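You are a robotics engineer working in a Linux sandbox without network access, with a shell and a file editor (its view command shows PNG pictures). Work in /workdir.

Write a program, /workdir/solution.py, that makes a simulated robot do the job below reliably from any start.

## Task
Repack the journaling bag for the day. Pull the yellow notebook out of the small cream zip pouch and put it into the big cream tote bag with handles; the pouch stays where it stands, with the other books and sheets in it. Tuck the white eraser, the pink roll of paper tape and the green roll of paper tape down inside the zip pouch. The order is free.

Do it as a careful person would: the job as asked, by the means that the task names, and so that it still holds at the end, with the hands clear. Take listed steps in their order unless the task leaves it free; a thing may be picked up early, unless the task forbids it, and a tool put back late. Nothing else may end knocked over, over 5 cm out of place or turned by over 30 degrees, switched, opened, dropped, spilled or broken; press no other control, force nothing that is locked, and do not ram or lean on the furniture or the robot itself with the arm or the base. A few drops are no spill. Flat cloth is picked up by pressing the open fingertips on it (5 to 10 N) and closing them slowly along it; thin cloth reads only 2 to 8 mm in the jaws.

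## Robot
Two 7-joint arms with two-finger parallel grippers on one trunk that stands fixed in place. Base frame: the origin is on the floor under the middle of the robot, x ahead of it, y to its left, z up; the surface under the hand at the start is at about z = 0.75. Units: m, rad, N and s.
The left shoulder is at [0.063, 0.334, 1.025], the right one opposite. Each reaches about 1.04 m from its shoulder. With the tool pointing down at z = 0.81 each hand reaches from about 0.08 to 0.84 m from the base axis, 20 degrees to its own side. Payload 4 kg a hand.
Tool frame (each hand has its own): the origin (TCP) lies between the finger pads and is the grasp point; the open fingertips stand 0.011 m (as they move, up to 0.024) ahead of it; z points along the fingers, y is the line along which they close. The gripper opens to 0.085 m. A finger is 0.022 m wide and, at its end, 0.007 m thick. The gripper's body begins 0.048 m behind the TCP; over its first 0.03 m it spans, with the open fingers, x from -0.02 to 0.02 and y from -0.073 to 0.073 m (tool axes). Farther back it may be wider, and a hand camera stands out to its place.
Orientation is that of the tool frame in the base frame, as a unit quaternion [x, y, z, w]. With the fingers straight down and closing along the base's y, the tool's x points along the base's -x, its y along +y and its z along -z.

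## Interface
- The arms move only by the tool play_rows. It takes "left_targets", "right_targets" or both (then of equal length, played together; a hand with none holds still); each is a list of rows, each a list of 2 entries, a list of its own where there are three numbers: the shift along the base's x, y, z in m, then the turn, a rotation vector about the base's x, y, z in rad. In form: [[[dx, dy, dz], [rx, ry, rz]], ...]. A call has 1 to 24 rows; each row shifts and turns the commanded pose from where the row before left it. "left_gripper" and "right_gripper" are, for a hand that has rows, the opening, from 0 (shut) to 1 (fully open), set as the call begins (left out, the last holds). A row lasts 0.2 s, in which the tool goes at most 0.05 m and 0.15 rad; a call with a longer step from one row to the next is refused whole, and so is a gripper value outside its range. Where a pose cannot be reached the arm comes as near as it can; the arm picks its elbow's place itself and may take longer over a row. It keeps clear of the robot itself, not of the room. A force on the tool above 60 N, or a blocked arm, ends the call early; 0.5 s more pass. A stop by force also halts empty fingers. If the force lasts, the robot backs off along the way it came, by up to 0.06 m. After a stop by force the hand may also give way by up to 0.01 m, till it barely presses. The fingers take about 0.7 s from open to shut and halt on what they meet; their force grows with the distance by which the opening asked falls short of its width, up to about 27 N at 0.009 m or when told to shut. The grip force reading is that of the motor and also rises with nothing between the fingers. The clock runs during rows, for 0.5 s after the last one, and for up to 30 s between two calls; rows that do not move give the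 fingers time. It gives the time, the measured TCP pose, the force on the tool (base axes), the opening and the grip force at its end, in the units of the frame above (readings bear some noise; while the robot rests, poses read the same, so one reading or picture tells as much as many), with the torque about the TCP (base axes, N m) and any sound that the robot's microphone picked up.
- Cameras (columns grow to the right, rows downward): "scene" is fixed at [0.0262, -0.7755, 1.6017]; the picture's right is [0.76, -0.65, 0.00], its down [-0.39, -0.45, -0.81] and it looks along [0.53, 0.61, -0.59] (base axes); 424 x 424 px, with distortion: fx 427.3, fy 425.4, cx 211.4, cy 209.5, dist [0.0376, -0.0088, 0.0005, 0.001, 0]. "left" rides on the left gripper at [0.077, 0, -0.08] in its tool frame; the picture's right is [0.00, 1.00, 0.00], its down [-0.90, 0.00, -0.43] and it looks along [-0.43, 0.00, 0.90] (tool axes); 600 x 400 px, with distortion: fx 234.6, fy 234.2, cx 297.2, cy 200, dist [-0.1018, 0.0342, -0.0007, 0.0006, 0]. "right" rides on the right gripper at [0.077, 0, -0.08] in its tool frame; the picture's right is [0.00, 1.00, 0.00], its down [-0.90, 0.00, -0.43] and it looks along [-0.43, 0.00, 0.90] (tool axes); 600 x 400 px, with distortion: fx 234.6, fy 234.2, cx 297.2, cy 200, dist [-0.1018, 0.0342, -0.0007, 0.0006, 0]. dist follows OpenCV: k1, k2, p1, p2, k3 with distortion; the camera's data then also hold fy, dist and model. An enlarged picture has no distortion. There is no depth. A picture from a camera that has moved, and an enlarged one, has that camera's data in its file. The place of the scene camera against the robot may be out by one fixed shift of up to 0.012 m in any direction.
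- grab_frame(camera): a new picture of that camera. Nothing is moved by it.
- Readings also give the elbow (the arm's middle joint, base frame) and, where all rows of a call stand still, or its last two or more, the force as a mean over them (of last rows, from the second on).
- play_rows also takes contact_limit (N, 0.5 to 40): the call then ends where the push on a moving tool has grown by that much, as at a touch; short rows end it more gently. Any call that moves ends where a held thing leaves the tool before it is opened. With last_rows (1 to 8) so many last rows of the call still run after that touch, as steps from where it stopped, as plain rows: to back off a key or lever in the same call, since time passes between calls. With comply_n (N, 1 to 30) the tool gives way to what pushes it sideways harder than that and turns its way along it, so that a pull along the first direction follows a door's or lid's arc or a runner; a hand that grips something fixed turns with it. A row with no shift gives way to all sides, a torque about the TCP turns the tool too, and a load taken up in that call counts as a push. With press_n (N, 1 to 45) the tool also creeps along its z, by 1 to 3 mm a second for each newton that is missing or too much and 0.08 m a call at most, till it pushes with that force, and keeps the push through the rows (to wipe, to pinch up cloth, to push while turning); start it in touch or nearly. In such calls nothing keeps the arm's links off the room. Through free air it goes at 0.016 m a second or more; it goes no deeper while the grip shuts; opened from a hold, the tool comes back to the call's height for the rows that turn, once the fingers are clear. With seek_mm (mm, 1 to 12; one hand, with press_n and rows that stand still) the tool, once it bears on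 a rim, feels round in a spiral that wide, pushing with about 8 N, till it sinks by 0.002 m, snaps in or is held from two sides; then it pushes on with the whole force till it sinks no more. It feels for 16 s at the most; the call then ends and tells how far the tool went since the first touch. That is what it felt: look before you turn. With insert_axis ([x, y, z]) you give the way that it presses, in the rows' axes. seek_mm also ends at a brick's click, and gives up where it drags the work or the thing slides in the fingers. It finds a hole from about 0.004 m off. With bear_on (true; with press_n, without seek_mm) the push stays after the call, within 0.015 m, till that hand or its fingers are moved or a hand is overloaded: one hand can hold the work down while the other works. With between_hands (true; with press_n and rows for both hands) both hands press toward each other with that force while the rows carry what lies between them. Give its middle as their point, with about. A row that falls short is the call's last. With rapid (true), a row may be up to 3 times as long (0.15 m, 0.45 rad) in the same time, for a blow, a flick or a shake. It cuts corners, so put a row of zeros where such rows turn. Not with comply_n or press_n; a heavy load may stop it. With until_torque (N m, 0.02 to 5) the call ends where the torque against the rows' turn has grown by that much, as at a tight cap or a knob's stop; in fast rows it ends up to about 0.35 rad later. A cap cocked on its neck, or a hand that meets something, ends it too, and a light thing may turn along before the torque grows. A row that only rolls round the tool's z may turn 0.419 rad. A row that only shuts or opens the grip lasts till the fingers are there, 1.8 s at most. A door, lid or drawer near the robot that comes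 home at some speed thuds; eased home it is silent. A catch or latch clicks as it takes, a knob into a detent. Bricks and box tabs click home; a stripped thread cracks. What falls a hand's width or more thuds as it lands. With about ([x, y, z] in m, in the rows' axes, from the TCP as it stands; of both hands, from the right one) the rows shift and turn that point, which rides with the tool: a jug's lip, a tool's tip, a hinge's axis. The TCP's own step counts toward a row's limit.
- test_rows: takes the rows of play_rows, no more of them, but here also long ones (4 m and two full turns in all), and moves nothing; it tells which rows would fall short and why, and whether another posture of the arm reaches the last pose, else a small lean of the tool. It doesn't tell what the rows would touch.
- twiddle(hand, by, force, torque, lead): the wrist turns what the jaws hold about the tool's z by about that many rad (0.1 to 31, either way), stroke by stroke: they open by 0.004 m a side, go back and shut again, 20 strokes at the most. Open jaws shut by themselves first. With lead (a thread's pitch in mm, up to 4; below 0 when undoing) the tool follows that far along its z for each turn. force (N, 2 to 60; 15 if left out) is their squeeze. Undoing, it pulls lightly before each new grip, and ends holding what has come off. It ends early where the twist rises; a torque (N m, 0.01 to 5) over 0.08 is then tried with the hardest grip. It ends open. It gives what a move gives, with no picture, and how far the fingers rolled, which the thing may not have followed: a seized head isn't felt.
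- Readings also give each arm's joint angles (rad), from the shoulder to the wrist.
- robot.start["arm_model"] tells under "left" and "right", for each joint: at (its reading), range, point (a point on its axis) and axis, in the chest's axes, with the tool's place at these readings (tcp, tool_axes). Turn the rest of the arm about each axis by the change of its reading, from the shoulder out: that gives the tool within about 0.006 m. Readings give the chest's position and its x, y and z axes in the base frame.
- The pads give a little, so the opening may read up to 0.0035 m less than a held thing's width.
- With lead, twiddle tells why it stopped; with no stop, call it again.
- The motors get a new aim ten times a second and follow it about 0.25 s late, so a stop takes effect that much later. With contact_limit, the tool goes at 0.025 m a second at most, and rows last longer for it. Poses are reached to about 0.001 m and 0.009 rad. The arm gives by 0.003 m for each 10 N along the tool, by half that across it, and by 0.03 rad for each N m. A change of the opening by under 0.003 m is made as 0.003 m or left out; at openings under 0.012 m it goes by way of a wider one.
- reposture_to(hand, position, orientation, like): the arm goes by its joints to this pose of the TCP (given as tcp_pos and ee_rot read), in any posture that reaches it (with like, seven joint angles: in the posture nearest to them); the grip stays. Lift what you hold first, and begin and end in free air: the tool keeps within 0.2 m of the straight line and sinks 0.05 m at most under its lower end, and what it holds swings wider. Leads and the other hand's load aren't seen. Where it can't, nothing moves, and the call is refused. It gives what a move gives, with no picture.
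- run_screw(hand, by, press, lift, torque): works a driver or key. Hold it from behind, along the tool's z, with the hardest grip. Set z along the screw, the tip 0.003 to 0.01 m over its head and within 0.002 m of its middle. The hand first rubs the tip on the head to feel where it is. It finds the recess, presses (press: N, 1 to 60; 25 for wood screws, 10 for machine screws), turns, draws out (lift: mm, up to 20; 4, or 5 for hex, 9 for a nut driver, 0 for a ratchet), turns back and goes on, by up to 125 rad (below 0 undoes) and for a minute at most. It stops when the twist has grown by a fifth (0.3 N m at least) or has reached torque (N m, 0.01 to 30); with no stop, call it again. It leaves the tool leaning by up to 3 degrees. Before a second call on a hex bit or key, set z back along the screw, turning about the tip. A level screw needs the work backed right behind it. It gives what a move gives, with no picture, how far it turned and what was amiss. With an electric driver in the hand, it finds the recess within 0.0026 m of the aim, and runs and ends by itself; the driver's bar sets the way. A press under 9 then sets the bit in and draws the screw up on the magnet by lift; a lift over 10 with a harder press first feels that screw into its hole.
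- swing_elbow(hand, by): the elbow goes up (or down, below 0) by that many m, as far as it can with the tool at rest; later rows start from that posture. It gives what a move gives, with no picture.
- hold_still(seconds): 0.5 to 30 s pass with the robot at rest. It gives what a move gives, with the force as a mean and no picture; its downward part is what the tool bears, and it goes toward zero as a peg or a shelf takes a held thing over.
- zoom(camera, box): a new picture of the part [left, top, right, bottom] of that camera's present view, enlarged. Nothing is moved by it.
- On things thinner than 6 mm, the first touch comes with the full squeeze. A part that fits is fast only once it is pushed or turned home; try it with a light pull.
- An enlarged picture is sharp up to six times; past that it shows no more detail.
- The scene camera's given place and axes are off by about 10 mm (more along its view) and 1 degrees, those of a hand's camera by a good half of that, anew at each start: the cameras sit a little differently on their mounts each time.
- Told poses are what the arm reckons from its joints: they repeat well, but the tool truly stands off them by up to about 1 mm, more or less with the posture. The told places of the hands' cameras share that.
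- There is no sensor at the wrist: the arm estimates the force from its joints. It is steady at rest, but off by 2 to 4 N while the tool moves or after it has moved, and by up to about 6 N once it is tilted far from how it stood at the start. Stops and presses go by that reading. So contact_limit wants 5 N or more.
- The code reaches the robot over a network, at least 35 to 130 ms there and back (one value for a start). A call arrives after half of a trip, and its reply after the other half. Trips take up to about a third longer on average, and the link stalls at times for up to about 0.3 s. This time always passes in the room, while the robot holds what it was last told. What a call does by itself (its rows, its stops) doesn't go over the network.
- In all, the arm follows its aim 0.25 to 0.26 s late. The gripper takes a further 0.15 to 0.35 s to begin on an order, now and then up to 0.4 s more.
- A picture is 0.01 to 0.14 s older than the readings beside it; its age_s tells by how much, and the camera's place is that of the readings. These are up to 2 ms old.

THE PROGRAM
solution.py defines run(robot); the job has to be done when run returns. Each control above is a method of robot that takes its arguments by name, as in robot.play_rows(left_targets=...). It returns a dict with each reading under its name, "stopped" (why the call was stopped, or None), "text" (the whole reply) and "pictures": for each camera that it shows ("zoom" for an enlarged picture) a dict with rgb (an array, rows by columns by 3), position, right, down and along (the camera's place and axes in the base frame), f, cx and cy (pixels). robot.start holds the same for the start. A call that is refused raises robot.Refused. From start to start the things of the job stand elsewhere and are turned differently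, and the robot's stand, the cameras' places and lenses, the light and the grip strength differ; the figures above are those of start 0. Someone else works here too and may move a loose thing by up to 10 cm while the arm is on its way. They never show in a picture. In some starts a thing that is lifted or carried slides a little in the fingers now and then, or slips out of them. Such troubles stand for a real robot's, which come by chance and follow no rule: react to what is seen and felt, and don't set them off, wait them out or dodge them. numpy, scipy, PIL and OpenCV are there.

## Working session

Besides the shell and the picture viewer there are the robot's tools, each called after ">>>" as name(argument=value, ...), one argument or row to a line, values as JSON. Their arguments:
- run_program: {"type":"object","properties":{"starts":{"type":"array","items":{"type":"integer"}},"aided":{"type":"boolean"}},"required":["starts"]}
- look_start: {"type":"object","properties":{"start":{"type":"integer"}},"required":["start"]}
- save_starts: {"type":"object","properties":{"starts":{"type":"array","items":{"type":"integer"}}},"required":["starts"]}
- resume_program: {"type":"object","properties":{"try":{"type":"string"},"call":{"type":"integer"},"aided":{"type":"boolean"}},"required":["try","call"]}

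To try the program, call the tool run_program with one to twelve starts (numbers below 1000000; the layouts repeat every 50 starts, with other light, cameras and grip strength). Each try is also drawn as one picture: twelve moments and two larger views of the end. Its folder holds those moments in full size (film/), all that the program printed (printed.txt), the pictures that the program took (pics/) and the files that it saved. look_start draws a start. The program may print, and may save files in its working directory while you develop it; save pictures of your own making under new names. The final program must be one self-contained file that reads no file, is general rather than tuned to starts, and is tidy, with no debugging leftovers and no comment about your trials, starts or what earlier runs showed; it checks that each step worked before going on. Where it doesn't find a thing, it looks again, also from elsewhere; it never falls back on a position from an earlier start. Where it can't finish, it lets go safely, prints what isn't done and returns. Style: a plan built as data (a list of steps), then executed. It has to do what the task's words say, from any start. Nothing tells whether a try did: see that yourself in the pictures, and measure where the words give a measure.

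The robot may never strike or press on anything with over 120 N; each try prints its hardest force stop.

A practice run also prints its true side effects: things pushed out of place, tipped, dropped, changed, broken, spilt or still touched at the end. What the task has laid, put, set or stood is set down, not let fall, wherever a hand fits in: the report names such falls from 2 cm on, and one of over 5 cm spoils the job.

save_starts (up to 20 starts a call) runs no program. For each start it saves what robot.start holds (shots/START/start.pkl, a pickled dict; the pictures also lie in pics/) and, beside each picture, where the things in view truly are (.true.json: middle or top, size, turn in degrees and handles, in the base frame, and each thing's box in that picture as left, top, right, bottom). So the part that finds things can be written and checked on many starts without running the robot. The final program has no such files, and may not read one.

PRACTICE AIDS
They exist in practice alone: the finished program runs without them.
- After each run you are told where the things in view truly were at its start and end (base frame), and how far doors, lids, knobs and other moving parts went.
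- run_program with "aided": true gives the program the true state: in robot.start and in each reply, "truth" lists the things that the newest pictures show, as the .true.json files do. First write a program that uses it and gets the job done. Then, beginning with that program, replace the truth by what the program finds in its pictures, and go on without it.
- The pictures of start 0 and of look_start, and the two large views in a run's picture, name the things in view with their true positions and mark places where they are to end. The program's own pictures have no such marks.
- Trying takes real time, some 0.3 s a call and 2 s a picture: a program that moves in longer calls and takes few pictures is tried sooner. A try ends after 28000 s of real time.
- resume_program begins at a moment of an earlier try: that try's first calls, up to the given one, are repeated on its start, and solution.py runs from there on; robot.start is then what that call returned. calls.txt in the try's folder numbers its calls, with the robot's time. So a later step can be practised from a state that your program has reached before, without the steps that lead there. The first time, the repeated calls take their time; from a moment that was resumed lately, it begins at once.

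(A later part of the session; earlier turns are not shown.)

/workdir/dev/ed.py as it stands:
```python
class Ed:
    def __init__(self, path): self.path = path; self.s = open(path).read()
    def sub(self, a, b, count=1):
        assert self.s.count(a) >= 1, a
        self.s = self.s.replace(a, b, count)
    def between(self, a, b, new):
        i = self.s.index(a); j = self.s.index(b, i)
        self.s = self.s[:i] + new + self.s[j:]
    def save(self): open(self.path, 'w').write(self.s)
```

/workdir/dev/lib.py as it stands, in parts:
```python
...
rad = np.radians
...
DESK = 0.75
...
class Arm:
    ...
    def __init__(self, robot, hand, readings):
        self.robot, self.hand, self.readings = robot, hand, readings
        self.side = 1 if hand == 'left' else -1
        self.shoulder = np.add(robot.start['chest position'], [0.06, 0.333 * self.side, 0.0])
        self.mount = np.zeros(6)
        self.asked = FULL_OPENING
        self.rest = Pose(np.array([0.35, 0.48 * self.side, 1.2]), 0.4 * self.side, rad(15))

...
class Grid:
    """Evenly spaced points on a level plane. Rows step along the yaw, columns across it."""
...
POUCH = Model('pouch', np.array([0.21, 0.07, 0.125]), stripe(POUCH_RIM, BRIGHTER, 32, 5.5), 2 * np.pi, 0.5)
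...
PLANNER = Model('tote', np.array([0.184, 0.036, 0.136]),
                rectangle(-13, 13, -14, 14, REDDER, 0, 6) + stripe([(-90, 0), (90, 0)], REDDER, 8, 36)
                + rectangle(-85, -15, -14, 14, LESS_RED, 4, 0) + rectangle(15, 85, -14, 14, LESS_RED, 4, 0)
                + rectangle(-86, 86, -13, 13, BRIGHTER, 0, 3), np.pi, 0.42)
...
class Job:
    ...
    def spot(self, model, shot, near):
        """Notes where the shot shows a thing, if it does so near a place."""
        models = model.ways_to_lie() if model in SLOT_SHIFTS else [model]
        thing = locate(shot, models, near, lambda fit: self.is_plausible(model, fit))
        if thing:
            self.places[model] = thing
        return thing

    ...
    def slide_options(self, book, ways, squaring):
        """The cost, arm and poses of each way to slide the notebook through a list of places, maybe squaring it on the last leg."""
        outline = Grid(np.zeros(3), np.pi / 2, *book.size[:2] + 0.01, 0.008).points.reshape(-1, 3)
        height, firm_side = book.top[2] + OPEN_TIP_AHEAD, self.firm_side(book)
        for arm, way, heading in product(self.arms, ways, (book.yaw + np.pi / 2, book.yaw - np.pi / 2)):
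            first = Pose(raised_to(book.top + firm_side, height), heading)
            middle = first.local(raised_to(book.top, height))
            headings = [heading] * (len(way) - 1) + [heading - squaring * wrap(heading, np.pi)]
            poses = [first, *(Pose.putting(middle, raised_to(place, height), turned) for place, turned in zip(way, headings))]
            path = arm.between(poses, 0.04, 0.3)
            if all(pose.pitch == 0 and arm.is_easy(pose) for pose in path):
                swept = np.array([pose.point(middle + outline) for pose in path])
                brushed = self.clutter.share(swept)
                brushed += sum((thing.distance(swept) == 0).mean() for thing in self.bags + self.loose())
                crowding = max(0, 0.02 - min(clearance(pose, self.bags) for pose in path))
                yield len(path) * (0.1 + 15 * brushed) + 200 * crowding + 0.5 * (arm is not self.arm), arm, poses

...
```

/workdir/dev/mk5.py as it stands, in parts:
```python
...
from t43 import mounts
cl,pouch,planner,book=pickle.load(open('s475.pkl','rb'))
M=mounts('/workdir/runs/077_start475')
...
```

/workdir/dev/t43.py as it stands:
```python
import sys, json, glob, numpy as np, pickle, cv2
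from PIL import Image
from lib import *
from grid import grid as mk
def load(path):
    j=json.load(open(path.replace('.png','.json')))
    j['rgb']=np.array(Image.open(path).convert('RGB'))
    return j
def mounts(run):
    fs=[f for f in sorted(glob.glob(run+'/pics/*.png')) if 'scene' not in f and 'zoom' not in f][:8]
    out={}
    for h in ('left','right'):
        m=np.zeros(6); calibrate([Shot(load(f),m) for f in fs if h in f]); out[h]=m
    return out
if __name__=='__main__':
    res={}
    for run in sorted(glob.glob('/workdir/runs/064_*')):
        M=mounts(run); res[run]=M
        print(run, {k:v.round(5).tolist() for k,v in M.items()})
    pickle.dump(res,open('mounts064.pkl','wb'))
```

```bash
cd /workdir; grep -l "slide_notebook" runs/*/log.txt 2>/dev/null | while read f; do d=$(dirname $f); echo "$d first: $(head -1 $f | cut -c1-60) slides: $(grep -c slide_notebook $f) calls: $(wc -l < $d/calls.txt)"; grep "spot fallen\|spot yellow" $f | head -2 | cut -c1-140; done; grep -n "FALLEN_NOTEBOOK =" dev/find.py
```

```text
runs/056_start337 first:  139.2 pinch_notebook slides: 6 calls: 314
 160.3   spot yellow notebook None true [0.65, -0.064, 0.758]
 163.9   spot yellow notebook at [651.6 -65.3]  score 0.57 moved [-22.4  91.6] err [ 1.6 -1.3]
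runs/058_start337 first:  139.2 notebook_is_in_pouch slides: 3 calls: 304
 331.5   spot yellow notebook None true [0.65, -0.064, 0.758]
 334.7   spot yellow notebook at [652.3 -64.5]  score 0.65 moved [-21.7  92.4] err [ 2.3 -0.5]
runs/060_start337 first:  409.5 notebook_is_astray slides: 6 calls: 382
 430.9   spot yellow notebook at [ 284.3 -616.7]  score 0.65 moved [4.3 3.3] err [-1.7 -1.7]
 446.8   spot yellow notebook at [ 237.3 -621.9]  score 0.72 moved [ 5.1 -1.6] err [-1.7 -1.9]
runs/061_start337 first:  409.5 slide_over_edge slides: 2 calls: 232
 417.3   spot yellow notebook at [ 284.3 -616.7]  score 0.63 moved [4.3 3.3] err [-1.7 -1.7]
 435.5   spot yellow notebook at [ 235.6 -621.4]  score 0.72 moved [ 5.9 -0.1] err [-1.4 -1.4]
runs/062_start316 first:    0.0 survey slides: 6 calls: 696
1244.5   spot yellow notebook None true [0.682, -0.291, 0.792]
1248.4   spot yellow notebook at [ 674.9 -283.4]  score 0.49 moved [ 3.5 72.1] err [-7.1  7.6]
runs/062_start349 first:    0.0 survey slides: 3 calls: 230
 347.7   spot yellow notebook None true [0.657, -0.122, 0.755]
 350.8   spot yellow notebook at [ 658.9 -124.5]  score 0.66 moved [-10.8 132.1] err [ 1.9 -2.5]
72:FALLEN_NOTEBOOK = replace(NOTEBOOK, size=NOTEBOOK.size[[0, 2, 1]], least=0.48,
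```

View /workdir/runs/079_start475/film.png

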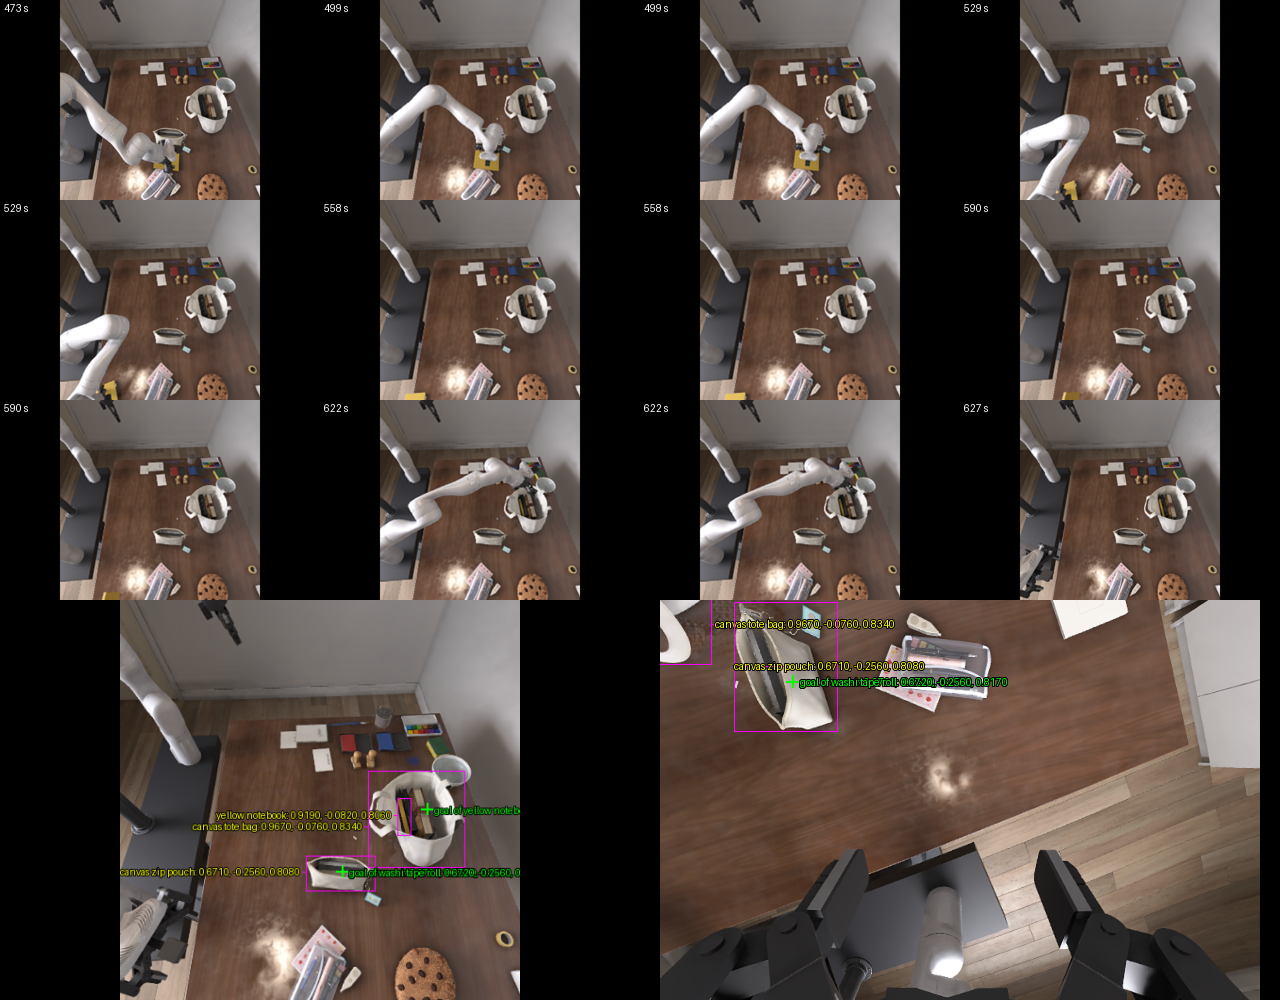

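```bash
cd /workdir/dev; python - <<'EOF'
from ed import Ed
e=Ed('job.py')
e.sub('''        """The cost, arm and poses of each way to slide the notebook through a list of places, maybe squaring it on the last leg."""
''','''        """The cost, arm and poses of each way to slide the notebook through a list of places. Squaring is done on the last leg."""
''')
e.save()
EOF
cat head.py arm.py cam.py find.py job.py > lib.py
cat > t50.py <<'EOF'
import pickle, numpy as np, time
from lib import *
cl,pouch,planner,book0=pickle.load(open('s475.pkl','rb'))
class R:
    start={'chest position':[0,0,1.0248]}
    class Refused(Exception): pass
job=Job(R()); job.clutter=cl; job.places={POUCH:pouch,PLANNER:planner}; job.arm=job.arms[1]
goal=np.array([0.25,-0.62,DESK])
def show(o): return [(round(float(c),2),arm.hand,[(p.pos[:2].round(3).tolist(),round(np.degrees(p.heading))) for p in poses]) for c,arm,poses in o[:1]]
for y in (-0.7,-0.5,-0.366,-0.2,0.0,0.15,0.3):
  out=[]
  for yaw in (171,10,60,90,120):
    book=replace(book0,top=np.array([0.40,y,book0.top[2]]),yaw=rad(yaw))
    ways = [[[x, -0.42], goal + [0.04, 0, 0]] for x in (0.35, 0.38)]
    o=sorted(job.slide_options(book,ways,True),key=lambda o:o[0])
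    out.append(len(o))
  print('B',y,out,show(o))
for (x,y,yaw) in ((0.657,-0.122,5),(0.68,-0.1,150),(0.7,0.1,0),(0.6,-0.13,70)):
    book=replace(book0,top=np.array([x,y,book0.top[2]]),yaw=rad(yaw))
    sidesteps = Grid(book.top, 0, 0.16, 0.32, 0.02).points.reshape(-1, 3)
    ways = [[spot, [0.41, spot[1]]] for spot in sidesteps]
    o=sorted(job.slide_options(book,ways,False),key=lambda o:o[0]); print('A',x,y,yaw,len(o),show(o))
for x in (0.29,0.26,0.235):
    book=replace(book0,top=np.array([x,-0.62,book0.top[2]]),yaw=rad(95))
    o=sorted(job.slide_options(book,[[goal]],True),key=lambda o:o[0]); print('C',x,len(o),show(o))
EOF
python t50.py; awk '{ if (length($0)>m) m=length($0) } END {print m}' lib.py lib_v10.py; awk '{ if (length($0)>m) m=length($0) } END {print m}' lib_v10.py; diff lib_v10.py lib.py; python -m pyflakes lib.py 2>&1 | head
```

```text
B -0.7 [4, 4, 2, 2, 4] [(3.12, 'right', [([0.4, -0.7], 210), ([0.35, -0.42], 210), ([0.29, -0.62], 180)])]
B -0.5 [4, 4, 2, 2, 4] [(2.19, 'right', [([0.4, -0.5], 210), ([0.35, -0.42], 210), ([0.29, -0.62], 180)])]
B -0.366 [4, 4, 2, 2, 4] [(2.09, 'right', [([0.4, -0.366], 210), ([0.35, -0.42], 210), ([0.29, -0.62], 180)])]
B -0.2 [4, 4, 1, 2, 2] [(4.06, 'right', [([0.4, -0.2], 30), ([0.35, -0.42], 30), ([0.29, -0.62], 0)])]
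B 0.0 [4, 4, 2, 2, 2] [(4.51, 'right', [([0.4, 0.0], 30), ([0.35, -0.42], 30), ([0.29, -0.62], 0)])]
B 0.15 [4, 4, 2, 2, 2] [(5.2, 'right', [([0.4, 0.15], 30), ([0.35, -0.42], 30), ([0.29, -0.62], 0)])]
B 0.3 [2, 4, 1, 1, 2] [(5.65, 'right', [([0.4, 0.3], 30), ([0.38, -0.42], 30), ([0.29, -0.62], 0)])]
A 0.657 -0.122 5 282 [(0.9, 'right', [([0.657, -0.122], 95), ([0.577, -0.122], 95), ([0.41, -0.122], 95)])]
A 0.68 -0.1 150 231 [(1.32, 'right', [([0.66, -0.135], 60), ([0.58, -0.135], 60), ([0.39, -0.135], 60)])]
A 0.7 0.1 0 214 [(1.4, 'left', [([0.7, 0.1], 90), ([0.62, 0.1], 90), ([0.41, 0.1], 90)])]
A 0.6 -0.13 70 412 [(2.75, 'right', [([0.562, -0.116], 160), ([0.522, -0.056], 160), ([0.372, -0.056], 160)])]
C 0.29 2 [(5.39, 'right', [([0.33, -0.617], 185), ([0.29, -0.62], 180)])]
C 0.26 2 [(8.44, 'right', [([0.3, -0.617], 185), ([0.29, -0.62], 180)])]
C 0.235 2 [(8.82, 'right', [([0.275, -0.617], 185), ([0.29, -0.62], 180)])]
131
130
1087,1088c1087,1094
<     def slide_options(self, book, ways):
<         """The cost, arm and poses of each way to slide the notebook through a list of places, squaring it on the last leg."""
---
>     def firm_side(self, book):
>         """Where to press, from the fallen notebook's middle, so that a thing under one of its sides bears little of it."""
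>         sides = [book.across * 0.04, book.across * -0.04]
>         shares = [self.clutter.share(Grid(book.top + side, book.yaw, book.size[0], 0.03, 0.004).points) for side in sides]
>         return sides[np.argmin(shares)] * (np.ptp(shares) > 0.05)
> 
>     def slide_options(self, book, ways, squaring):
>         """The cost, arm and poses of each way to slide the notebook through a list of places. Squaring is done on the last leg."""
1090,1092c1096,1101
<         for arm, way, turn in product(self.arms, ways, (np.pi / 2, -np.pi / 2)):
<             poses = [Pose(raised_to(place, book.top[2] + OPEN_TIP_AHEAD), book.yaw + turn) for place in (book.top, *way)]
<             poses[-1].heading -= wrap(poses[-1].heading, np.pi)
---
>         height, firm_side = book.top[2] + OPEN_TIP_AHEAD, self.firm_side(book)
>         for arm, way, heading in product(self.arms, ways, (book.yaw + np.pi / 2, book.yaw - np.pi / 2)):
>             first = Pose(raised_to(book.top + firm_side, height), heading)
>             middle = first.local(raised_to(book.top, height))
>             headings = [heading] * (len(way) - 1) + [heading - squaring * wrap(heading, np.pi)]
>             poses = [first, *(Pose.putting(middle, raised_to(place, height), turned) for place, turned in zip(way, headings))]
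1095c1104
<                 swept = np.array([pose.point(outline) for pose in path])
---
>                 swept = np.array([pose.point(middle + outline) for pose in path])
1099c1108
<                 yield len(path) * (0.1 + 15 * brushed) + 100 * crowding + 0.5 * (arm is not self.arm), arm, poses
---
>                 yield len(path) * (0.1 + 15 * brushed) + 200 * crowding + 0.5 * (arm is not self.arm), arm, poses
1101c1110
<     def slide_notebook(self, book, ways):
---
>     def slide_notebook(self, book, ways, squaring):
1103c1112
<         for _, arm, poses in sorted(self.slide_options(book, ways), key=lambda option: option[0])[:10]:
---
>         for _, arm, poses in sorted(self.slide_options(book, ways, squaring), key=lambda option: option[0])[:10]:
1124,1125c1133,1135
<             off, squared = book.top - goal, abs(wrap(book.yaw - np.pi / 2, np.pi)) < rad(6)
<             if abs(off[0]) < 0.006 and abs(off[1]) < 0.04 and squared:
---
>             off, skew = book.top - goal, abs(wrap(book.yaw - np.pi / 2, np.pi))
>             in_front = off[0] < 0.2
>             if abs(off[0]) < 0.006 and abs(off[1]) < 0.04 and skew < rad(6):
1127c1137,1138
<             if np.linalg.norm(off) < 0.1:
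---
>             # The notebook turns with the fingertips only while it is also drawn along.
>             if np.linalg.norm(off) < 0.1 and skew < rad(20):
1129,1130c1140,1141
<             elif off[0] < 0.2:
<                 ways = [[[x, min(book.top[1], -0.42)], goal + [0.04, 0, 0]] for x in (0.35, 0.38)]
---
>             elif in_front:
>                 ways = [[[x, -0.42], goal + [0.04, 0, 0]] for x in (0.35, 0.38)]
1132,1134c1143,1145
<                 sidesteps = Grid(book.top, 0, 0.16, 0.32, 0.04).points.reshape(-1, 3)
<                 ways = [[spot, [0.44, spot[1]], [0.38, spot[1]]] for spot in sidesteps]
<             self.slide_notebook(book, ways)
---
>                 sidesteps = Grid(book.top, 0, 0.16, 0.32, 0.02).points.reshape(-1, 3)
>                 ways = [[spot, [goal[0] + 0.16, spot[1]]] for spot in sidesteps]
>             self.slide_notebook(book, ways, squaring=in_front)
python3.13: No module named pyflakes
```

```bash
cd /workdir/dev; python - <<'EOF'
from ed import Ed
e=Ed('job.py')
e.sub('''        """The cost, arm and poses of each way to slide the notebook through a list of places. Squaring is done on the last leg."""
''','''        """The cost, arm and poses of each way to slide the notebook through a list of places. Any squaring comes last."""
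''')
e.save()
EOF
cat head.py arm.py cam.py find.py job.py > lib.py; cp lib.py lib_v11.py; cp job.py job_v11.py; cp lib.py ../solution.py; python -m py_compile ../solution.py; ls ../runs | sed 's/.*start//' | sort -n | uniq | tail -5
```

```text
485
486
488
489
493
```

>>> run_program(
  starts=[494,495,496,497,498,499,500,502,503,505,509,525],
)

```text
start 494: the program ran to its end; ended at 306 s after 139 calls; force stops 0; side effects: none; picture: runs/080_start494/film.png
truly, at the start (base frame, m): yellow notebook middle [0.677, -0.056, 0.808], turned 82.0 degrees; canvas tote bag middle [0.968, 0.124, 0.834]; eraser middle [0.55, -0.118, 0.756], turned 6.0 degrees; canvas zip pouch middle [0.671, -0.055, 0.808]; washi tape roll middle [0.47, 0.085, 0.757], turned -127.0 degrees; washi tape roll middle [0.725, 0.037, 0.757], turned 4.0 degrees
truly, at the end (base frame, m): yellow notebook middle [0.916, 0.136, 0.808], turned 180.0 degrees; canvas tote bag middle [0.967, 0.124, 0.835]; eraser middle [0.617, -0.047, 0.781], turned -7.0 degrees; canvas zip pouch middle [0.671, -0.055, 0.808]; washi tape roll middle [0.651, -0.052, 0.772], turned 173.0 degrees; washi tape roll middle [0.692, -0.055, 0.771], turned -8.0 degrees
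truly, parts that move: flowered planner strap turns from 0 (shut) to 90 (open) degrees: -0 at the start, -0 to -0 on the way, -0 at the end; pink sticker book cover turns from 0 (shut) to 180 (open) degrees: -0 at the start, -0 to -0 on the way, -0 at the end; zip pull turns from 0 (shut) to 25 (open) degrees: -5.7 at the start, -5.7 to 25 on the way, 25 at the end; key ring turns from 0 (shut) to 120 (open) degrees: -2.6 at the start, -26.4 to -1.1 on the way, -22.5 at the end; lobster clasp turns from 0 (shut) to 110 (open) degrees: -1.8 at the start, -12.5 to -0.9 on the way, -11.4 at the end; grey notebook cover turns from 0 (shut) to 180 (open) degrees: -0 at the start, -0 to -0 on the way, 0 at the end; yellow notebook cover turns from 0 (shut) to 180 (open) degrees: 0 at the start, -0.1 to 0 on the way, -0 at the end; flowered planner cover turns from 0 (shut) to 180 (open) degrees: 0 at the start, 0 to 0 on the way, 0 at the end

start 495: the program ran to its end; ended at 313 s after 142 calls; force stops 0; side effects: none; picture: runs/080_start495/film.png
truly, at the start (base frame, m): yellow notebook middle [0.677, -0.256, 0.808], turned 82.0 degrees; canvas tote bag middle [0.968, -0.076, 0.834]; eraser middle [0.449, -0.341, 0.756], turned 49.0 degrees; canvas zip pouch middle [0.671, -0.255, 0.808]; washi tape roll middle [0.467, 0.096, 0.757], turned 156.0 degrees; washi tape roll middle [0.443, 0.184, 0.757], turned 136.0 degrees
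truly, at the end (base frame, m): yellow notebook middle [0.92, -0.08, 0.808], turned -179.0 degrees; canvas tote bag middle [0.967, -0.076, 0.834]; eraser middle [0.721, -0.262, 0.778], turned 171.0 degrees; canvas zip pouch middle [0.671, -0.255, 0.808]; washi tape roll middle [0.633, -0.246, 0.772], turned -8.0 degrees
truly, parts that move: grey notebook cover turns from 0 (shut) to 180 (open) degrees: -0 at the start, -0 to -0 on the way, 0 at the end; yellow notebook cover turns from 0 (shut) to 180 (open) degrees: 0 at the start, 0 to 0 on the way, 0 at the end; zip pull turns from 0 (shut) to 25 (open) degrees: -5.7 at the start, -5.7 to 25 on the way, 25 at the end; white memo book cover turns from 0 (shut) to 180 (open) degrees: -0 at the start, -0 to -0 on the way, -0 at the end; key ring turns from 0 (shut) to 120 (open) degrees: -2.6 at the start, -31 to -0.9 on the way, -20.3 at the end; lobster clasp turns from 0 (shut) to 110 (open) degrees: -1.8 at the start, -18.9 to -1.8 on the way, -9.4 at the end; flowered planner strap turns from 0 (shut) to 90 (open) degrees: -0 at the start, -0 to -0 on the way, -0 at the end; flowered planner cover turns from 0 (shut) to 180 (open) degrees: 0 at the start, 0 to 0 on the way, 0 at the end

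start 496: the program ran to its end; ended at 422 s after 202 calls; force stops 0; side effects: none; picture: runs/080_start496/film.png
truly, at the start (base frame, m): yellow notebook middle [0.677, -0.056, 0.808], turned 82.0 degrees; canvas tote bag middle [0.968, 0.124, 0.834]; eraser middle [0.644, 0.039, 0.756], turned 165.0 degrees; canvas zip pouch middle [0.671, -0.055, 0.808]; washi tape roll middle [0.528, -0.081, 0.757], turned -37.0 degrees; washi tape roll middle [0.72, 0.018, 0.757], turned 84.0 degrees
truly, at the end (base frame, m): yellow notebook middle [0.92, 0.135, 0.808], turned 177.0 degrees; canvas tote bag middle [0.967, 0.124, 0.834]; eraser middle [0.648, -0.048, 0.778], turned 173.0 degrees; canvas zip pouch middle [0.671, -0.055, 0.808]; washi tape roll middle [0.605, -0.044, 0.772], turned -7.0 degrees; washi tape roll middle [0.704, -0.058, 0.772], turned -8.0 degrees
truly, parts that move: flowered planner strap turns from 0 (shut) to 90 (open) degrees: -0 at the start, -0 to -0 on the way, -0 at the end; pink sticker book cover turns from 0 (shut) to 180 (open) degrees: -0 at the start, -0 to -0 on the way, -0 at the end; zip pull turns from 0 (shut) to 25 (open) degrees: -5.7 at the start, -5.7 to 25 on the way, 25 at the end; key ring turns from 0 (shut) to 120 (open) degrees: -2.6 at the start, -31 to -1.3 on the way, -20.9 at the end; lobster clasp turns from 0 (shut) to 110 (open) degrees: -1.8 at the start, -16.5 to -1.8 on the way, -10 at the end; grey notebook cover turns from 0 (shut) to 180 (open) degrees: -0 at the start, -0 to -0 on the way, 0 at the end; flowered planner cover turns from 0 (shut) to 180 (open) degrees: 0 at the start, 0 to 0 on the way, 0 at the end; black journal cover turns from 0 (shut) to 180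 (open) degrees: 1 at the start, -0 to 1 on the way, -0 at the end
tuck the eraser into the pouch: the fingers do not hold it
tuck the eraser into the pouch: the right arm was stopped: stopped in row 4 (right hand): the held thing left the tool; the commanded pose is now the measured one
tuck the eraser into the pouch: the right arm was stopped: stopped in row 4 (right hand): the held thing left the tool; the commanded pose is now the measured one
tuck the eraser into the pouch: the right arm was stopped: stopped in row 5 (right hand): the held thing left the tool; the commanded pose is now the measured one

start 497: the program ran to its end; ended at 370 s after 172 calls; force stops 0; side effects: none; picture: runs/080_start497/film.png
truly, at the start (base frame, m): yellow notebook middle [0.677, -0.056, 0.808], turned 82.0 degrees; canvas tote bag middle [0.968, 0.124, 0.834]; eraser middle [0.367, 0.179, 0.756], turned -63.0 degrees; canvas zip pouch middle [0.671, -0.055, 0.808]; washi tape roll middle [0.506, 0.064, 0.757], turned -130.0 degrees; washi tape roll middle [0.238, 0.257, 0.757], turned -108.0 degrees
truly, at the end (base frame, m): yellow notebook middle [0.917, 0.138, 0.808], turned 180.0 degrees; canvas tote bag middle [0.967, 0.124, 0.835]; canvas zip pouch middle [0.672, -0.055, 0.808]; washi tape roll middle [0.636, -0.049, 0.771], turned 174.0 degrees
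truly, parts that move: flowered planner strap turns from 0 (shut) to 90 (open) degrees: -0 at the start, -0 to -0 on the way, -0 at the end; pink sticker book cover turns from 0 (shut) to 180 (open) degrees: -0 at the start, -0 to -0 on the way, -0 at the end; zip pull turns from 0 (shut) to 25 (open) degrees: -5.7 at the start, -5.7 to 25 on the way, 25 at the end; key ring turns from 0 (shut) to 120 (open) degrees: -2.6 at the start, -30.4 to -1.8 on the way, -20.9 at the end; lobster clasp turns from 0 (shut) to 110 (open) degrees: -1.8 at the start, -18 to -1.2 on the way, -10.6 at the end; grey notebook cover turns from 0 (shut) to 180 (open) degrees: -0 at the start, -0 to -0 on the way, 0 at the end; yellow notebook cover turns from 0 (shut) to 180 (open) degrees: 0 at the start, 0 to 0 on the way, -0 at the end; flowered planner cover turns from 0 (shut) to 180 (open) degrees: 0 at the start, 0 to 0 on the way, 0 at the end
tuck the pink roll into the pouch: the right arm was stopped: stopped in row 8 (right hand): the held thing left the tool; the commanded pose is now the measured one
tuck the eraser into the pouch: the right arm was stopped: stopped in row 14 (right hand): the held thing left the tool; the commanded pose is now the measured one

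start 498: the program ran to its end; ended at 317 s after 149 calls; force stops 0; side effects: none; picture: runs/080_start498/film.png
truly, at the start (base frame, m): yellow notebook middle [0.677, -0.156, 0.808], turned 82.0 degrees; canvas tote bag middle [0.968, 0.024, 0.834]; eraser middle [0.391, -0.151, 0.756], turned 59.0 degrees; canvas zip pouch middle [0.671, -0.155, 0.808]; washi tape roll middle [0.406, 0.211, 0.757], turned 93.0 degrees; washi tape roll middle [0.519, 0.287, 0.757], turned 20.0 degrees
truly, at the end (base frame, m): yellow notebook middle [0.919, 0.023, 0.808], turned -179.0 degrees; canvas tote bag middle [0.967, 0.024, 0.834]; canvas zip pouch middle [0.671, -0.155, 0.808]; washi tape roll middle [0.711, -0.157, 0.772], turned 172.0 degrees
truly, parts that move: pink sticker book cover turns from 0 (shut) to 180 (open) degrees: -0 at the start, -0 to -0 on the way, -0 at the end; zip pull turns from 0 (shut) to 25 (open) degrees: -5.7 at the start, -5.7 to 25 on the way, 25 at the end; key ring turns from 0 (shut) to 120 (open) degrees: -2.6 at the start, -30.6 to -0.7 on the way, -20.9 at the end; lobster clasp turns from 0 (shut) to 110 (open) degrees: -1.8 at the start, -16.9 to -1.8 on the way, -9 at the end; yellow notebook cover turns from 0 (shut) to 180 (open) degrees: 0 at the start, 0 to 0 on the way, -0 at the end; grey notebook cover turns from 0 (shut) to 180 (open) degrees: -0 at the start, -0 to 0.1 on the way, 0 at the end; flowered planner strap turns from 0 (shut) to 90 (open) degrees: -0 at the start, -0 to -0 on the way, -0 at the end; flowered planner cover turns from 0 (shut) to 180 (open) degrees: 0 at the start, 0 to 0 on the way, 0 at the end

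start 499: the program ran to its end; ended at 315 s after 150 calls; force stops 0; side effects: none; picture: runs/080_start499/film.png
truly, at the start (base frame, m): yellow notebook middle [0.677, -0.256, 0.808], turned 82.0 degrees; canvas tote bag middle [0.968, -0.076, 0.834]; eraser middle [0.404, -0.268, 0.756], turned 61.0 degrees; canvas zip pouch middle [0.671, -0.255, 0.808]; washi tape roll middle [0.297, -0.036, 0.757], turned -159.0 degrees; washi tape roll middle [0.35, 0.182, 0.757], turned -38.0 degrees; sticker sheet middle [0.663, -0.279, 0.807], its own corners [[0.605, -0.273, 0.751], [0.72, -0.289, 0.751], [0.72, -0.285, 0.862], [0.605, -0.27, 0.862]], 10% lying open; sticker sheet middle [0.663, -0.278, 0.805], its own corners [[0.602, -0.271, 0.751], [0.723, -0.287, 0.751], [0.723, -0.285, 0.859], [0.602, -0.269, 0.859]], 10% lying open; kraft card middle [0.666, -0.282, 0.807], its own corners [[0.621, -0.277, 0.751], [0.711, -0.289, 0.751], [0.711, -0.285, 0.863], [0.622, -0.273, 0.863]], 11% lying open
truly, at the end (base frame, m): yellow notebook middle [0.919, -0.081, 0.808], turned -179.0 degrees; canvas tote bag middle [0.967, -0.076, 0.835]; eraser middle [0.7, -0.259, 0.779], turned -6.0 degrees; canvas zip pouch middle [0.671, -0.256, 0.808]
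truly, parts that move: grey notebook cover turns from 0 (shut) to 180 (open) degrees: -0 at the start, -0 to -0 on the way, 0 at the end; yellow notebook cover turns from 0 (shut) to 180 (open) degrees: 0 at the start, -0.1 to 0 on the way, -0 at the end; zip pull turns from 0 (shut) to 25 (open) degrees: -5.7 at the start, -7.1 to 25 on the way, 25 at the end; white memo book cover turns from 0 (shut) to 180 (open) degrees: -0 at the start, -0 to -0 on the way, -0 at the end; key ring turns from 0 (shut) to 120 (open) degrees: -2.6 at the start, -22.9 to -1.6 on the way, -19.9 at the end; lobster clasp turns from 0 (shut) to 110 (open) degrees: -1.8 at the start, -10 to -1.8 on the way, -9.1 at the end; flowered planner strap turns from 0 (shut) to 90 (open) degrees: -0 at the start, -0 to -0 on the way, -0 at the end; flowered planner cover turns from 0 (shut) to 180 (open) degrees: 0 at the start, 0 to 0 on the way, 0 at the end

start 500: the program ran to its end; ended at 297 s after 144 calls; force stops 0; side effects: none; picture: runs/080_start500/film.png
truly, at the start (base frame, m): yellow notebook middle [0.677, -0.456, 0.808], turned 82.0 degrees; canvas tote bag middle [0.968, -0.276, 0.834]; eraser middle [0.296, -0.218, 0.756], turned -161.0 degrees; canvas zip pouch middle [0.671, -0.455, 0.808]; washi tape roll middle [0.48, -0.378, 0.757], turned 70.0 degrees; washi tape roll middle [0.452, -0.069, 0.757], turned -22.0 degrees; sticker sheet middle [0.663, -0.479, 0.807], its own corners [[0.605, -0.473, 0.751], [0.72, -0.489, 0.751], [0.72, -0.485, 0.862], [0.605, -0.47, 0.862]], 10% lying open; sticker sheet middle [0.663, -0.478, 0.805], its own corners [[0.602, -0.471, 0.751], [0.723, -0.487, 0.751], [0.723, -0.485, 0.859], [0.602,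 -0.469, 0.859]], 10% lying open; kraft card middle [0.666, -0.482, 0.807], its own corners [[0.621, -0.477, 0.751], [0.711, -0.489, 0.751], [0.711, -0.485, 0.863], [0.622, -0.473, 0.863]], 11% lying open; grey notebook middle [0.67, -0.47, 0.802], turned 83.0 degrees; grey notebook cover middle [0.671, -0.462, 0.803], turned to -0.0 degrees (shut 0.0, open 180.0); yellow notebook cover middle [0.678, -0.449, 0.807], turned to 0.0 degrees (shut 0.0, open 180.0); white memo book middle [0.679, -0.44, 0.803], turned -89.0 degrees; white memo book cover middle [0.679, -0.433, 0.804], turned to -0.0 degrees (shut 0.0, open 180.0); zip pull middle [0.759, -0.478, 0.877], turned to -5.7 degrees (shut 0.0, open 25.0); black sticker album cover middle [0.679, -0.428, 0.8], turned to -0.0 degrees (shut 0.0, open 180.0)
truly, at the end (base frame, m): yellow notebook middle [0.919, -0.28, 0.808], turned -179.0 degrees; canvas tote bag middle [0.967, -0.276, 0.834]; eraser middle [0.67, -0.452, 0.803], turned 171.0 degrees; canvas zip pouch middle [0.671, -0.455, 0.808]; washi tape roll middle [0.639, -0.451, 0.771], turned 172.0 degrees
truly, parts that move: grey notebook cover turns from 0 (shut) to 180 (open) degrees: -0 at the start, -0 to -0 on the way, -0 at the end; yellow notebook cover turns from 0 (shut) to 180 (open) degrees: 0 at the start, -0.1 to 0 on the way, 0 at the end; white memo book cover turns from 0 (shut) to 180 (open) degrees: -0 at the start, -0 to -0 on the way, -0 at the end; zip pull turns from 0 (shut) to 25 (open) degrees: -5.7 at the start, -5.7 to 25 on the way, 25 at the end; black sticker album cover turns from 0 (shut) to 180 (open) degrees: -0 at the start, -0 to -0 on the way, -0 at the end; lobster clasp turns from 0 (shut) to 110 (open)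 degrees: -1.8 at the start, -18.1 to -1.8 on the way, -11.1 at the end; flowered planner strap turns from 0 (shut) to 90 (open) degrees: -0 at the start, -0 to -0 on the way, -0 at the end; flowered planner cover turns from 0 (shut) to 180 (open) degrees: 0 at the start, 0 to 0 on the way, 0 at the end

start 502: the program ran to its end; ended at 312 s after 143 calls; force stops 0; side effects: none; picture: runs/080_start502/film.png
truly, at the start (base frame, m): yellow notebook middle [0.677, -0.256, 0.808], turned 82.0 degrees; canvas tote bag middle [0.968, -0.076, 0.834]; eraser middle [0.233, -0.092, 0.756], turned -147.0 degrees; canvas zip pouch middle [0.671, -0.255, 0.808]; washi tape roll middle [0.791, 0.116, 0.757], turned 16.0 degrees; washi tape roll middle [0.467, 0.17, 0.757], turned 146.0 degrees
truly, at the end (base frame, m): yellow notebook middle [0.919, -0.079, 0.808], turned -179.0 degrees; canvas tote bag middle [0.967, -0.076, 0.835]; canvas zip pouch middle [0.671, -0.255, 0.808]; washi tape roll middle [0.649, -0.249, 0.772], turned -8.0 degrees; washi tape roll middle [0.7, -0.256, 0.771], turned -9.0 degrees
truly, parts that move: yellow notebook cover turns from 0 (shut) to 180 (open) degrees: 0 at the start, 0 to 0 on the way, -0 at the end; zip pull turns from 0 (shut) to 25 (open) degrees: -5.7 at the start, -5.7 to 25 on the way, 25 at the end; white memo book cover turns from 0 (shut) to 180 (open) degrees: -0 at the start, -0 to -0 on the way, -0 at the end; pink sticker book cover turns from 0 (shut) to 180 (open) degrees: -0 at the start, -0 to -0 on the way, -0 at the end; grey notebook cover turns from 0 (shut) to 180 (open) degrees: -0 at the start, -0 to -0 on the way, 0 at the end; key ring turns from 0 (shut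) to 120 (open) degrees: -2.6 at the start, -30 to -0.1 on the way, -21.4 at the end; lobster clasp turns from 0 (shut) to 110 (open) degrees: -1.8 at the start, -16.7 to -1.8 on the way, -10.2 at the end; flowered planner strap turns from 0 (shut) to 90 (open) degrees: -0 at the start, -0 to -0 on the way, -0 at the end

start 503: the program ran to its end; ended at 361 s after 161 calls; force stops 0; side effects: none; picture: runs/080_start503/film.png
truly, at the start (base frame, m): yellow notebook middle [0.677, -0.206, 0.808], turned 82.0 degrees; canvas tote bag middle [0.968, -0.026, 0.834]; eraser middle [0.492, -0.061, 0.756], turned -133.0 degrees; canvas zip pouch middle [0.671, -0.205, 0.808]; washi tape roll middle [0.421, 0.082, 0.757], turned 20.0 degrees; washi tape roll middle [0.592, -0.076, 0.757], turned -156.0 degrees; sticker sheet middle [0.663, -0.229, 0.807], its own corners [[0.605, -0.223, 0.751], [0.72, -0.239, 0.751], [0.72, -0.235, 0.862], [0.605, -0.22, 0.862]], 10% lying open; sticker sheet middle [0.663, -0.228, 0.805], its own corners [[0.602, -0.221, 0.751], [0.723, -0.237, 0.751], [0.723, -0.235, 0.859], [0.603, -0.219, 0.859]], 10% lying open; kraft card middle [0.666, -0.232, 0.807], its own corners [[0.621, -0.227, 0.751], [0.711, -0.239, 0.751], [0.711, -0.235, 0.863], [0.622, -0.223, 0.863]], 11% lying open; grey notebook middle [0.67, -0.22, 0.802], turned 83.0 degrees; grey notebook cover middle [0.671, -0.212, 0.803], turned to -0.0 degrees (shut 0.0, open 180.0); yellow notebook cover middle [0.678, -0.199, 0.807], turned to 0.0 degrees (shut 0.0, open 180.0); white memo book middle [0.679, -0.19, 0.803], turned -89.0 degrees; white memo book cover middle [0.68, -0.183, 0.804], turned to -0.0 degrees (shut 0.0, open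 180.0); black sticker album cover middle [0.679, -0.178, 0.8], turned to -0.0 degrees (shut 0.0, open 180.0); black sticker album middle [0.679, -0.181, 0.799], turned -97.0 degrees
truly, at the end (base frame, m): yellow notebook middle [0.919, -0.026, 0.808], turned -179.0 degrees; canvas tote bag middle [0.967, -0.026, 0.835]; canvas zip pouch middle [0.671, -0.205, 0.808]; washi tape roll middle [0.692, -0.205, 0.771], turned 172.0 degrees
truly, parts that move: grey notebook cover turns from 0 (shut) to 180 (open) degrees: -0 at the start, -0 to -0 on the way, 0 at the end; yellow notebook cover turns from 0 (shut) to 180 (open) degrees: 0 at the start, 0 to 0 on the way, -0 at the end; white memo book cover turns from 0 (shut) to 180 (open) degrees: -0 at the start, -0 to -0 on the way, -0 at the end; black sticker album cover turns from 0 (shut) to 180 (open) degrees: -0 at the start, -0 to -0 on the way, -0 at the end; zip pull turns from 0 (shut) to 25 (open) degrees: -5.7 at the start, -5.7 to 25 on the way, 25 at the end; pink sticker book cover turns from 0 (shut) to 180 (open) degrees: -0 at the start, -0 to -0 on the way, -0 at the end; key ring turns from 0 (shut) to 120 (open) degrees: -2.6 at the start, -30.3 to -1.1 on the way, -21.3 at the end; lobster clasp turns from 0 (shut) to 110 (open) degrees: -1.8 at the start, -18.2 to -1.8 on the way, -9.6 at the end
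tuck the pink roll into the pouch: the right arm was stopped: stopped in row 6 (right hand): the held thing left the tool; the commanded pose is now the measured one

start 505: the program ran to its end; ended at 318 s after 144 calls; force stops 0; side effects: none; picture: runs/080_start505/film.png
truly, at the start (base frame, m): yellow notebook middle [0.677, -0.056, 0.808], turned 82.0 degrees; canvas tote bag middle [0.968, 0.124, 0.834]; eraser middle [0.346, -0.159, 0.756], turned 144.0 degrees; canvas zip pouch middle [0.671, -0.055, 0.808]; washi tape roll middle [0.534, -0.087, 0.757], turned 93.0 degrees; washi tape roll middle [0.435, 0.153, 0.757], turned -126.0 degrees
truly, at the end (base frame, m): yellow notebook middle [0.92, 0.137, 0.808], turned 173.0 degrees; canvas tote bag middle [0.967, 0.124, 0.835]; eraser middle [0.664, -0.053, 0.782], turned 120.0 degrees; canvas zip pouch middle [0.671, -0.055, 0.808]; washi tape roll middle [0.606, -0.044, 0.772], turned 172.0 degrees; washi tape roll middle [0.721, -0.061, 0.772], turned 172.0 degrees
truly, parts that move: flowered planner strap turns from 0 (shut) to 90 (open) degrees: -0 at the start, -0 to -0 on the way, -0 at the end; pink sticker book cover turns from 0 (shut) to 180 (open) degrees: -0 at the start, -0 to -0 on the way, -0 at the end; zip pull turns from 0 (shut) to 25 (open) degrees: -5.7 at the start, -5.7 to 25 on the way, 25 at the end; key ring turns from 0 (shut) to 120 (open) degrees: -2.6 at the start, -32 to -1.9 on the way, -20.3 at the end; lobster clasp turns from 0 (shut) to 110 (open) degrees: -1.8 at the start, -16.8 to -1.8 on the way, -10 at the end; grey notebook cover turns from 0 (shut) to 180 (open) degrees: -0 at the start, -0 to 0.1 on the way, -0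 at the end; yellow notebook cover turns from 0 (shut) to 180 (open) degrees: 0 at the start, 0 to 0 on the way, -0 at the end; flowered planner cover turns from 0 (shut) to 180 (open) degrees: 0 at the start, 0 to 0 on the way, 0 at the end

start 509: the program ran to its end; ended at 505 s after 253 calls; force stops 0; side effects: none; picture: runs/080_start509/film.png
truly, at the start (base frame, m): yellow notebook middle [0.677, -0.356, 0.808], turned 82.0 degrees; canvas tote bag middle [0.968, -0.176, 0.834]; eraser middle [0.421, -0.367, 0.756], turned 145.0 degrees; canvas zip pouch middle [0.671, -0.355, 0.808]; washi tape roll middle [0.69, -0.156, 0.757], turned -78.0 degrees; washi tape roll middle [0.724, -0.241, 0.757], turned -18.0 degrees
truly, at the end (base frame, m): yellow notebook middle [0.919, -0.175, 0.808], turned -179.0 degrees; canvas tote bag middle [0.967, -0.176, 0.834]; canvas zip pouch middle [0.671, -0.356, 0.808]; washi tape roll middle [0.628, -0.347, 0.772], turned 172.0 degrees; washi tape roll middle [0.735, -0.362, 0.771], turned 173.0 degrees
truly, parts that move: yellow notebook cover turns from 0 (shut) to 180 (open) degrees: 0 at the start, 0 to 0 on the way, -0 at the end; grey notebook cover turns from 0 (shut) to 180 (open) degrees: -0 at the start, -0 to 0.1 on the way, -0 at the end; white memo book cover turns from 0 (shut) to 180 (open) degrees: -0 at the start, -0 to -0 on the way, -0 at the end; zip pull turns from 0 (shut) to 25 (open) degrees: -5.7 at the start, -5.7 to 25 on the way, 25 at the end; black sticker album cover turns from 0 (shut) to 180 (open) degrees: -0 at the start, -0 to -0 on the way, -0 at the end; key ring turns from 0 (shut) to 120 (open) degrees: -2.6 at the start, -30.2 to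 -1.6 on the way, -18.8 at the end; lobster clasp turns from 0 (shut) to 110 (open) degrees: -1.8 at the start, -18.9 to -1.8 on the way, -7.7 at the end; flowered planner strap turns from 0 (shut) to 90 (open) degrees: -0 at the start, -0 to -0 on the way, -0 at the end
take the yellow notebook out of the pouch for the tote: the right arm was stopped: stopped in row 5 (right hand): the held thing left the tool; the commanded pose is now the measured one
take the yellow notebook out of the pouch for the tote: the right arm was stopped: stopped in row 3 (right hand): the held thing left the tool; the commanded pose is now the measured one
take the yellow notebook out of the pouch for the tote: the right arm was stopped: stopped in row 3 (right hand): the held thing left the tool; the commanded pose is now the measured one
take the yellow notebook out of the pouch for the tote: the right arm was stopped: stopped in row 4 (right hand): the held thing left the tool; the commanded pose is now the measured one
tuck the eraser into the pouch: the right arm was stopped: stopped in row 11 (right hand): the held thing left the tool; the commanded pose is now the measured one

start 525: the program ran to its end; ended at 304 s after 141 calls; force stops 0; side effects: none; picture: runs/080_start525/film.png
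truly, at the start (base frame, m): yellow notebook middle [0.677, -0.256, 0.808], turned 82.0 degrees; canvas tote bag middle [0.968, -0.076, 0.834]; eraser middle [0.41, -0.242, 0.756], turned -142.0 degrees; canvas zip pouch middle [0.671, -0.255, 0.808]; washi tape roll middle [0.419, -0.007, 0.757], turned -87.0 degrees; washi tape roll middle [0.498, 0.239, 0.757], turned -40.0 degrees
truly, at the end (base frame, m): yellow notebook middle [0.92, -0.079, 0.808], turned -179.0 degrees; canvas tote bag middle [0.967, -0.076, 0.835]; eraser middle [0.673, -0.254, 0.803], turned 173.0 degrees; canvas zip pouch middle [0.671, -0.256, 0.808]; washi tape roll middle [0.651, -0.249, 0.772], turned 171.0 degrees
truly, parts that move: grey notebook cover turns from 0 (shut) to 180 (open) degrees: -0 at the start, -0 to -0 on the way, 0 at the end; yellow notebook cover turns from 0 (shut) to 180 (open) degrees: 0 at the start, -0.1 to 0 on the way, 0 at the end; zip pull turns from 0 (shut) to 25 (open) degrees: -5.7 at the start, -5.7 to 25 on the way, 25 at the end; white memo book cover turns from 0 (shut) to 180 (open) degrees: -0 at the start, -0 to -0 on the way, -0 at the end; key ring turns from 0 (shut) to 120 (open) degrees: -2.6 at the start, -29.4 to -0.2 on the way, -20.3 at the end; lobster clasp turns from 0 (shut) to 110 (open) degrees: -1.8 at the start, -15.7 to -1.8 on the way, -9.5 at the end; flowered planner strap turns from 0 (shut) to 90 (open) degrees: -0 at the start, -0 to -0 on the way, -0 at the end; flowered planner cover turns from 0 (shut) to 180 (open) degrees: 0 at the start, 0 to 0 on the way, 0 at the end
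```

```bash
cd /workdir/dev; cat t46.py; python t46.py 080; cp ../v/b.png ../v/pouch080.png; python - <<'EOF'
from PIL import Image, ImageDraw
import glob
runs=sorted(glob.glob('/workdir/runs/080_*'))
o=Image.new('RGB',(1600,1200))
for i,r in enumerate(runs):
    im=Image.open(r+'/film.png').crop((120,600,520,1000)); ImageDraw.Draw(im).text((5,5),r[-3:],fill=(255,0,0))
    o.paste(im,(400*(i%4),400*(i//4)))
o.save('/workdir/v/end080.png')
EOF
```

```text
from t43 import *
import sys
ims=[]
for run in sorted(glob.glob('/workdir/runs/%s_*'%sys.argv[1])):
    fs=[f for f in sorted(glob.glob(run+'/pics/*.png')) if 'scene' not in f and 'zoom' not in f]
    if 'pics/000_left' not in fs[0]: continue
    sh=[Shot(load(f),np.zeros(6)) for f in fs[:8]]
    pouch=best_of([fit for s in sh[1:8:2] for fit in scan(s,POUCH,s.place+[0.1,0,0],1.2)])
    for f in fs[::-1]:
        s=Shot(load(f),np.zeros(6))
        if np.linalg.norm((s.place-pouch.top)[:2])<0.1 and s.place[2]>1.08:
            p=locate(s,[POUCH],pouch.top) or pouch
            g=Grid(raised_to(p.top,BOOK_TOPS),p.yaw,0.22,0.1,0.0004)
            im=s.flatten(g)[0][::-1,::-1,::-1]
            im=np.clip((im/255)**0.55*255,0,255).astype(np.uint8).copy()
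            cv2.putText(im,run[-3:]+' '+f.split('/')[-1][:3],(3,14),0,0.5,(0,255,255),1)
            ims.append(im); break
cv2.imwrite('/workdir/v/b.png',mk(ims,6))
```

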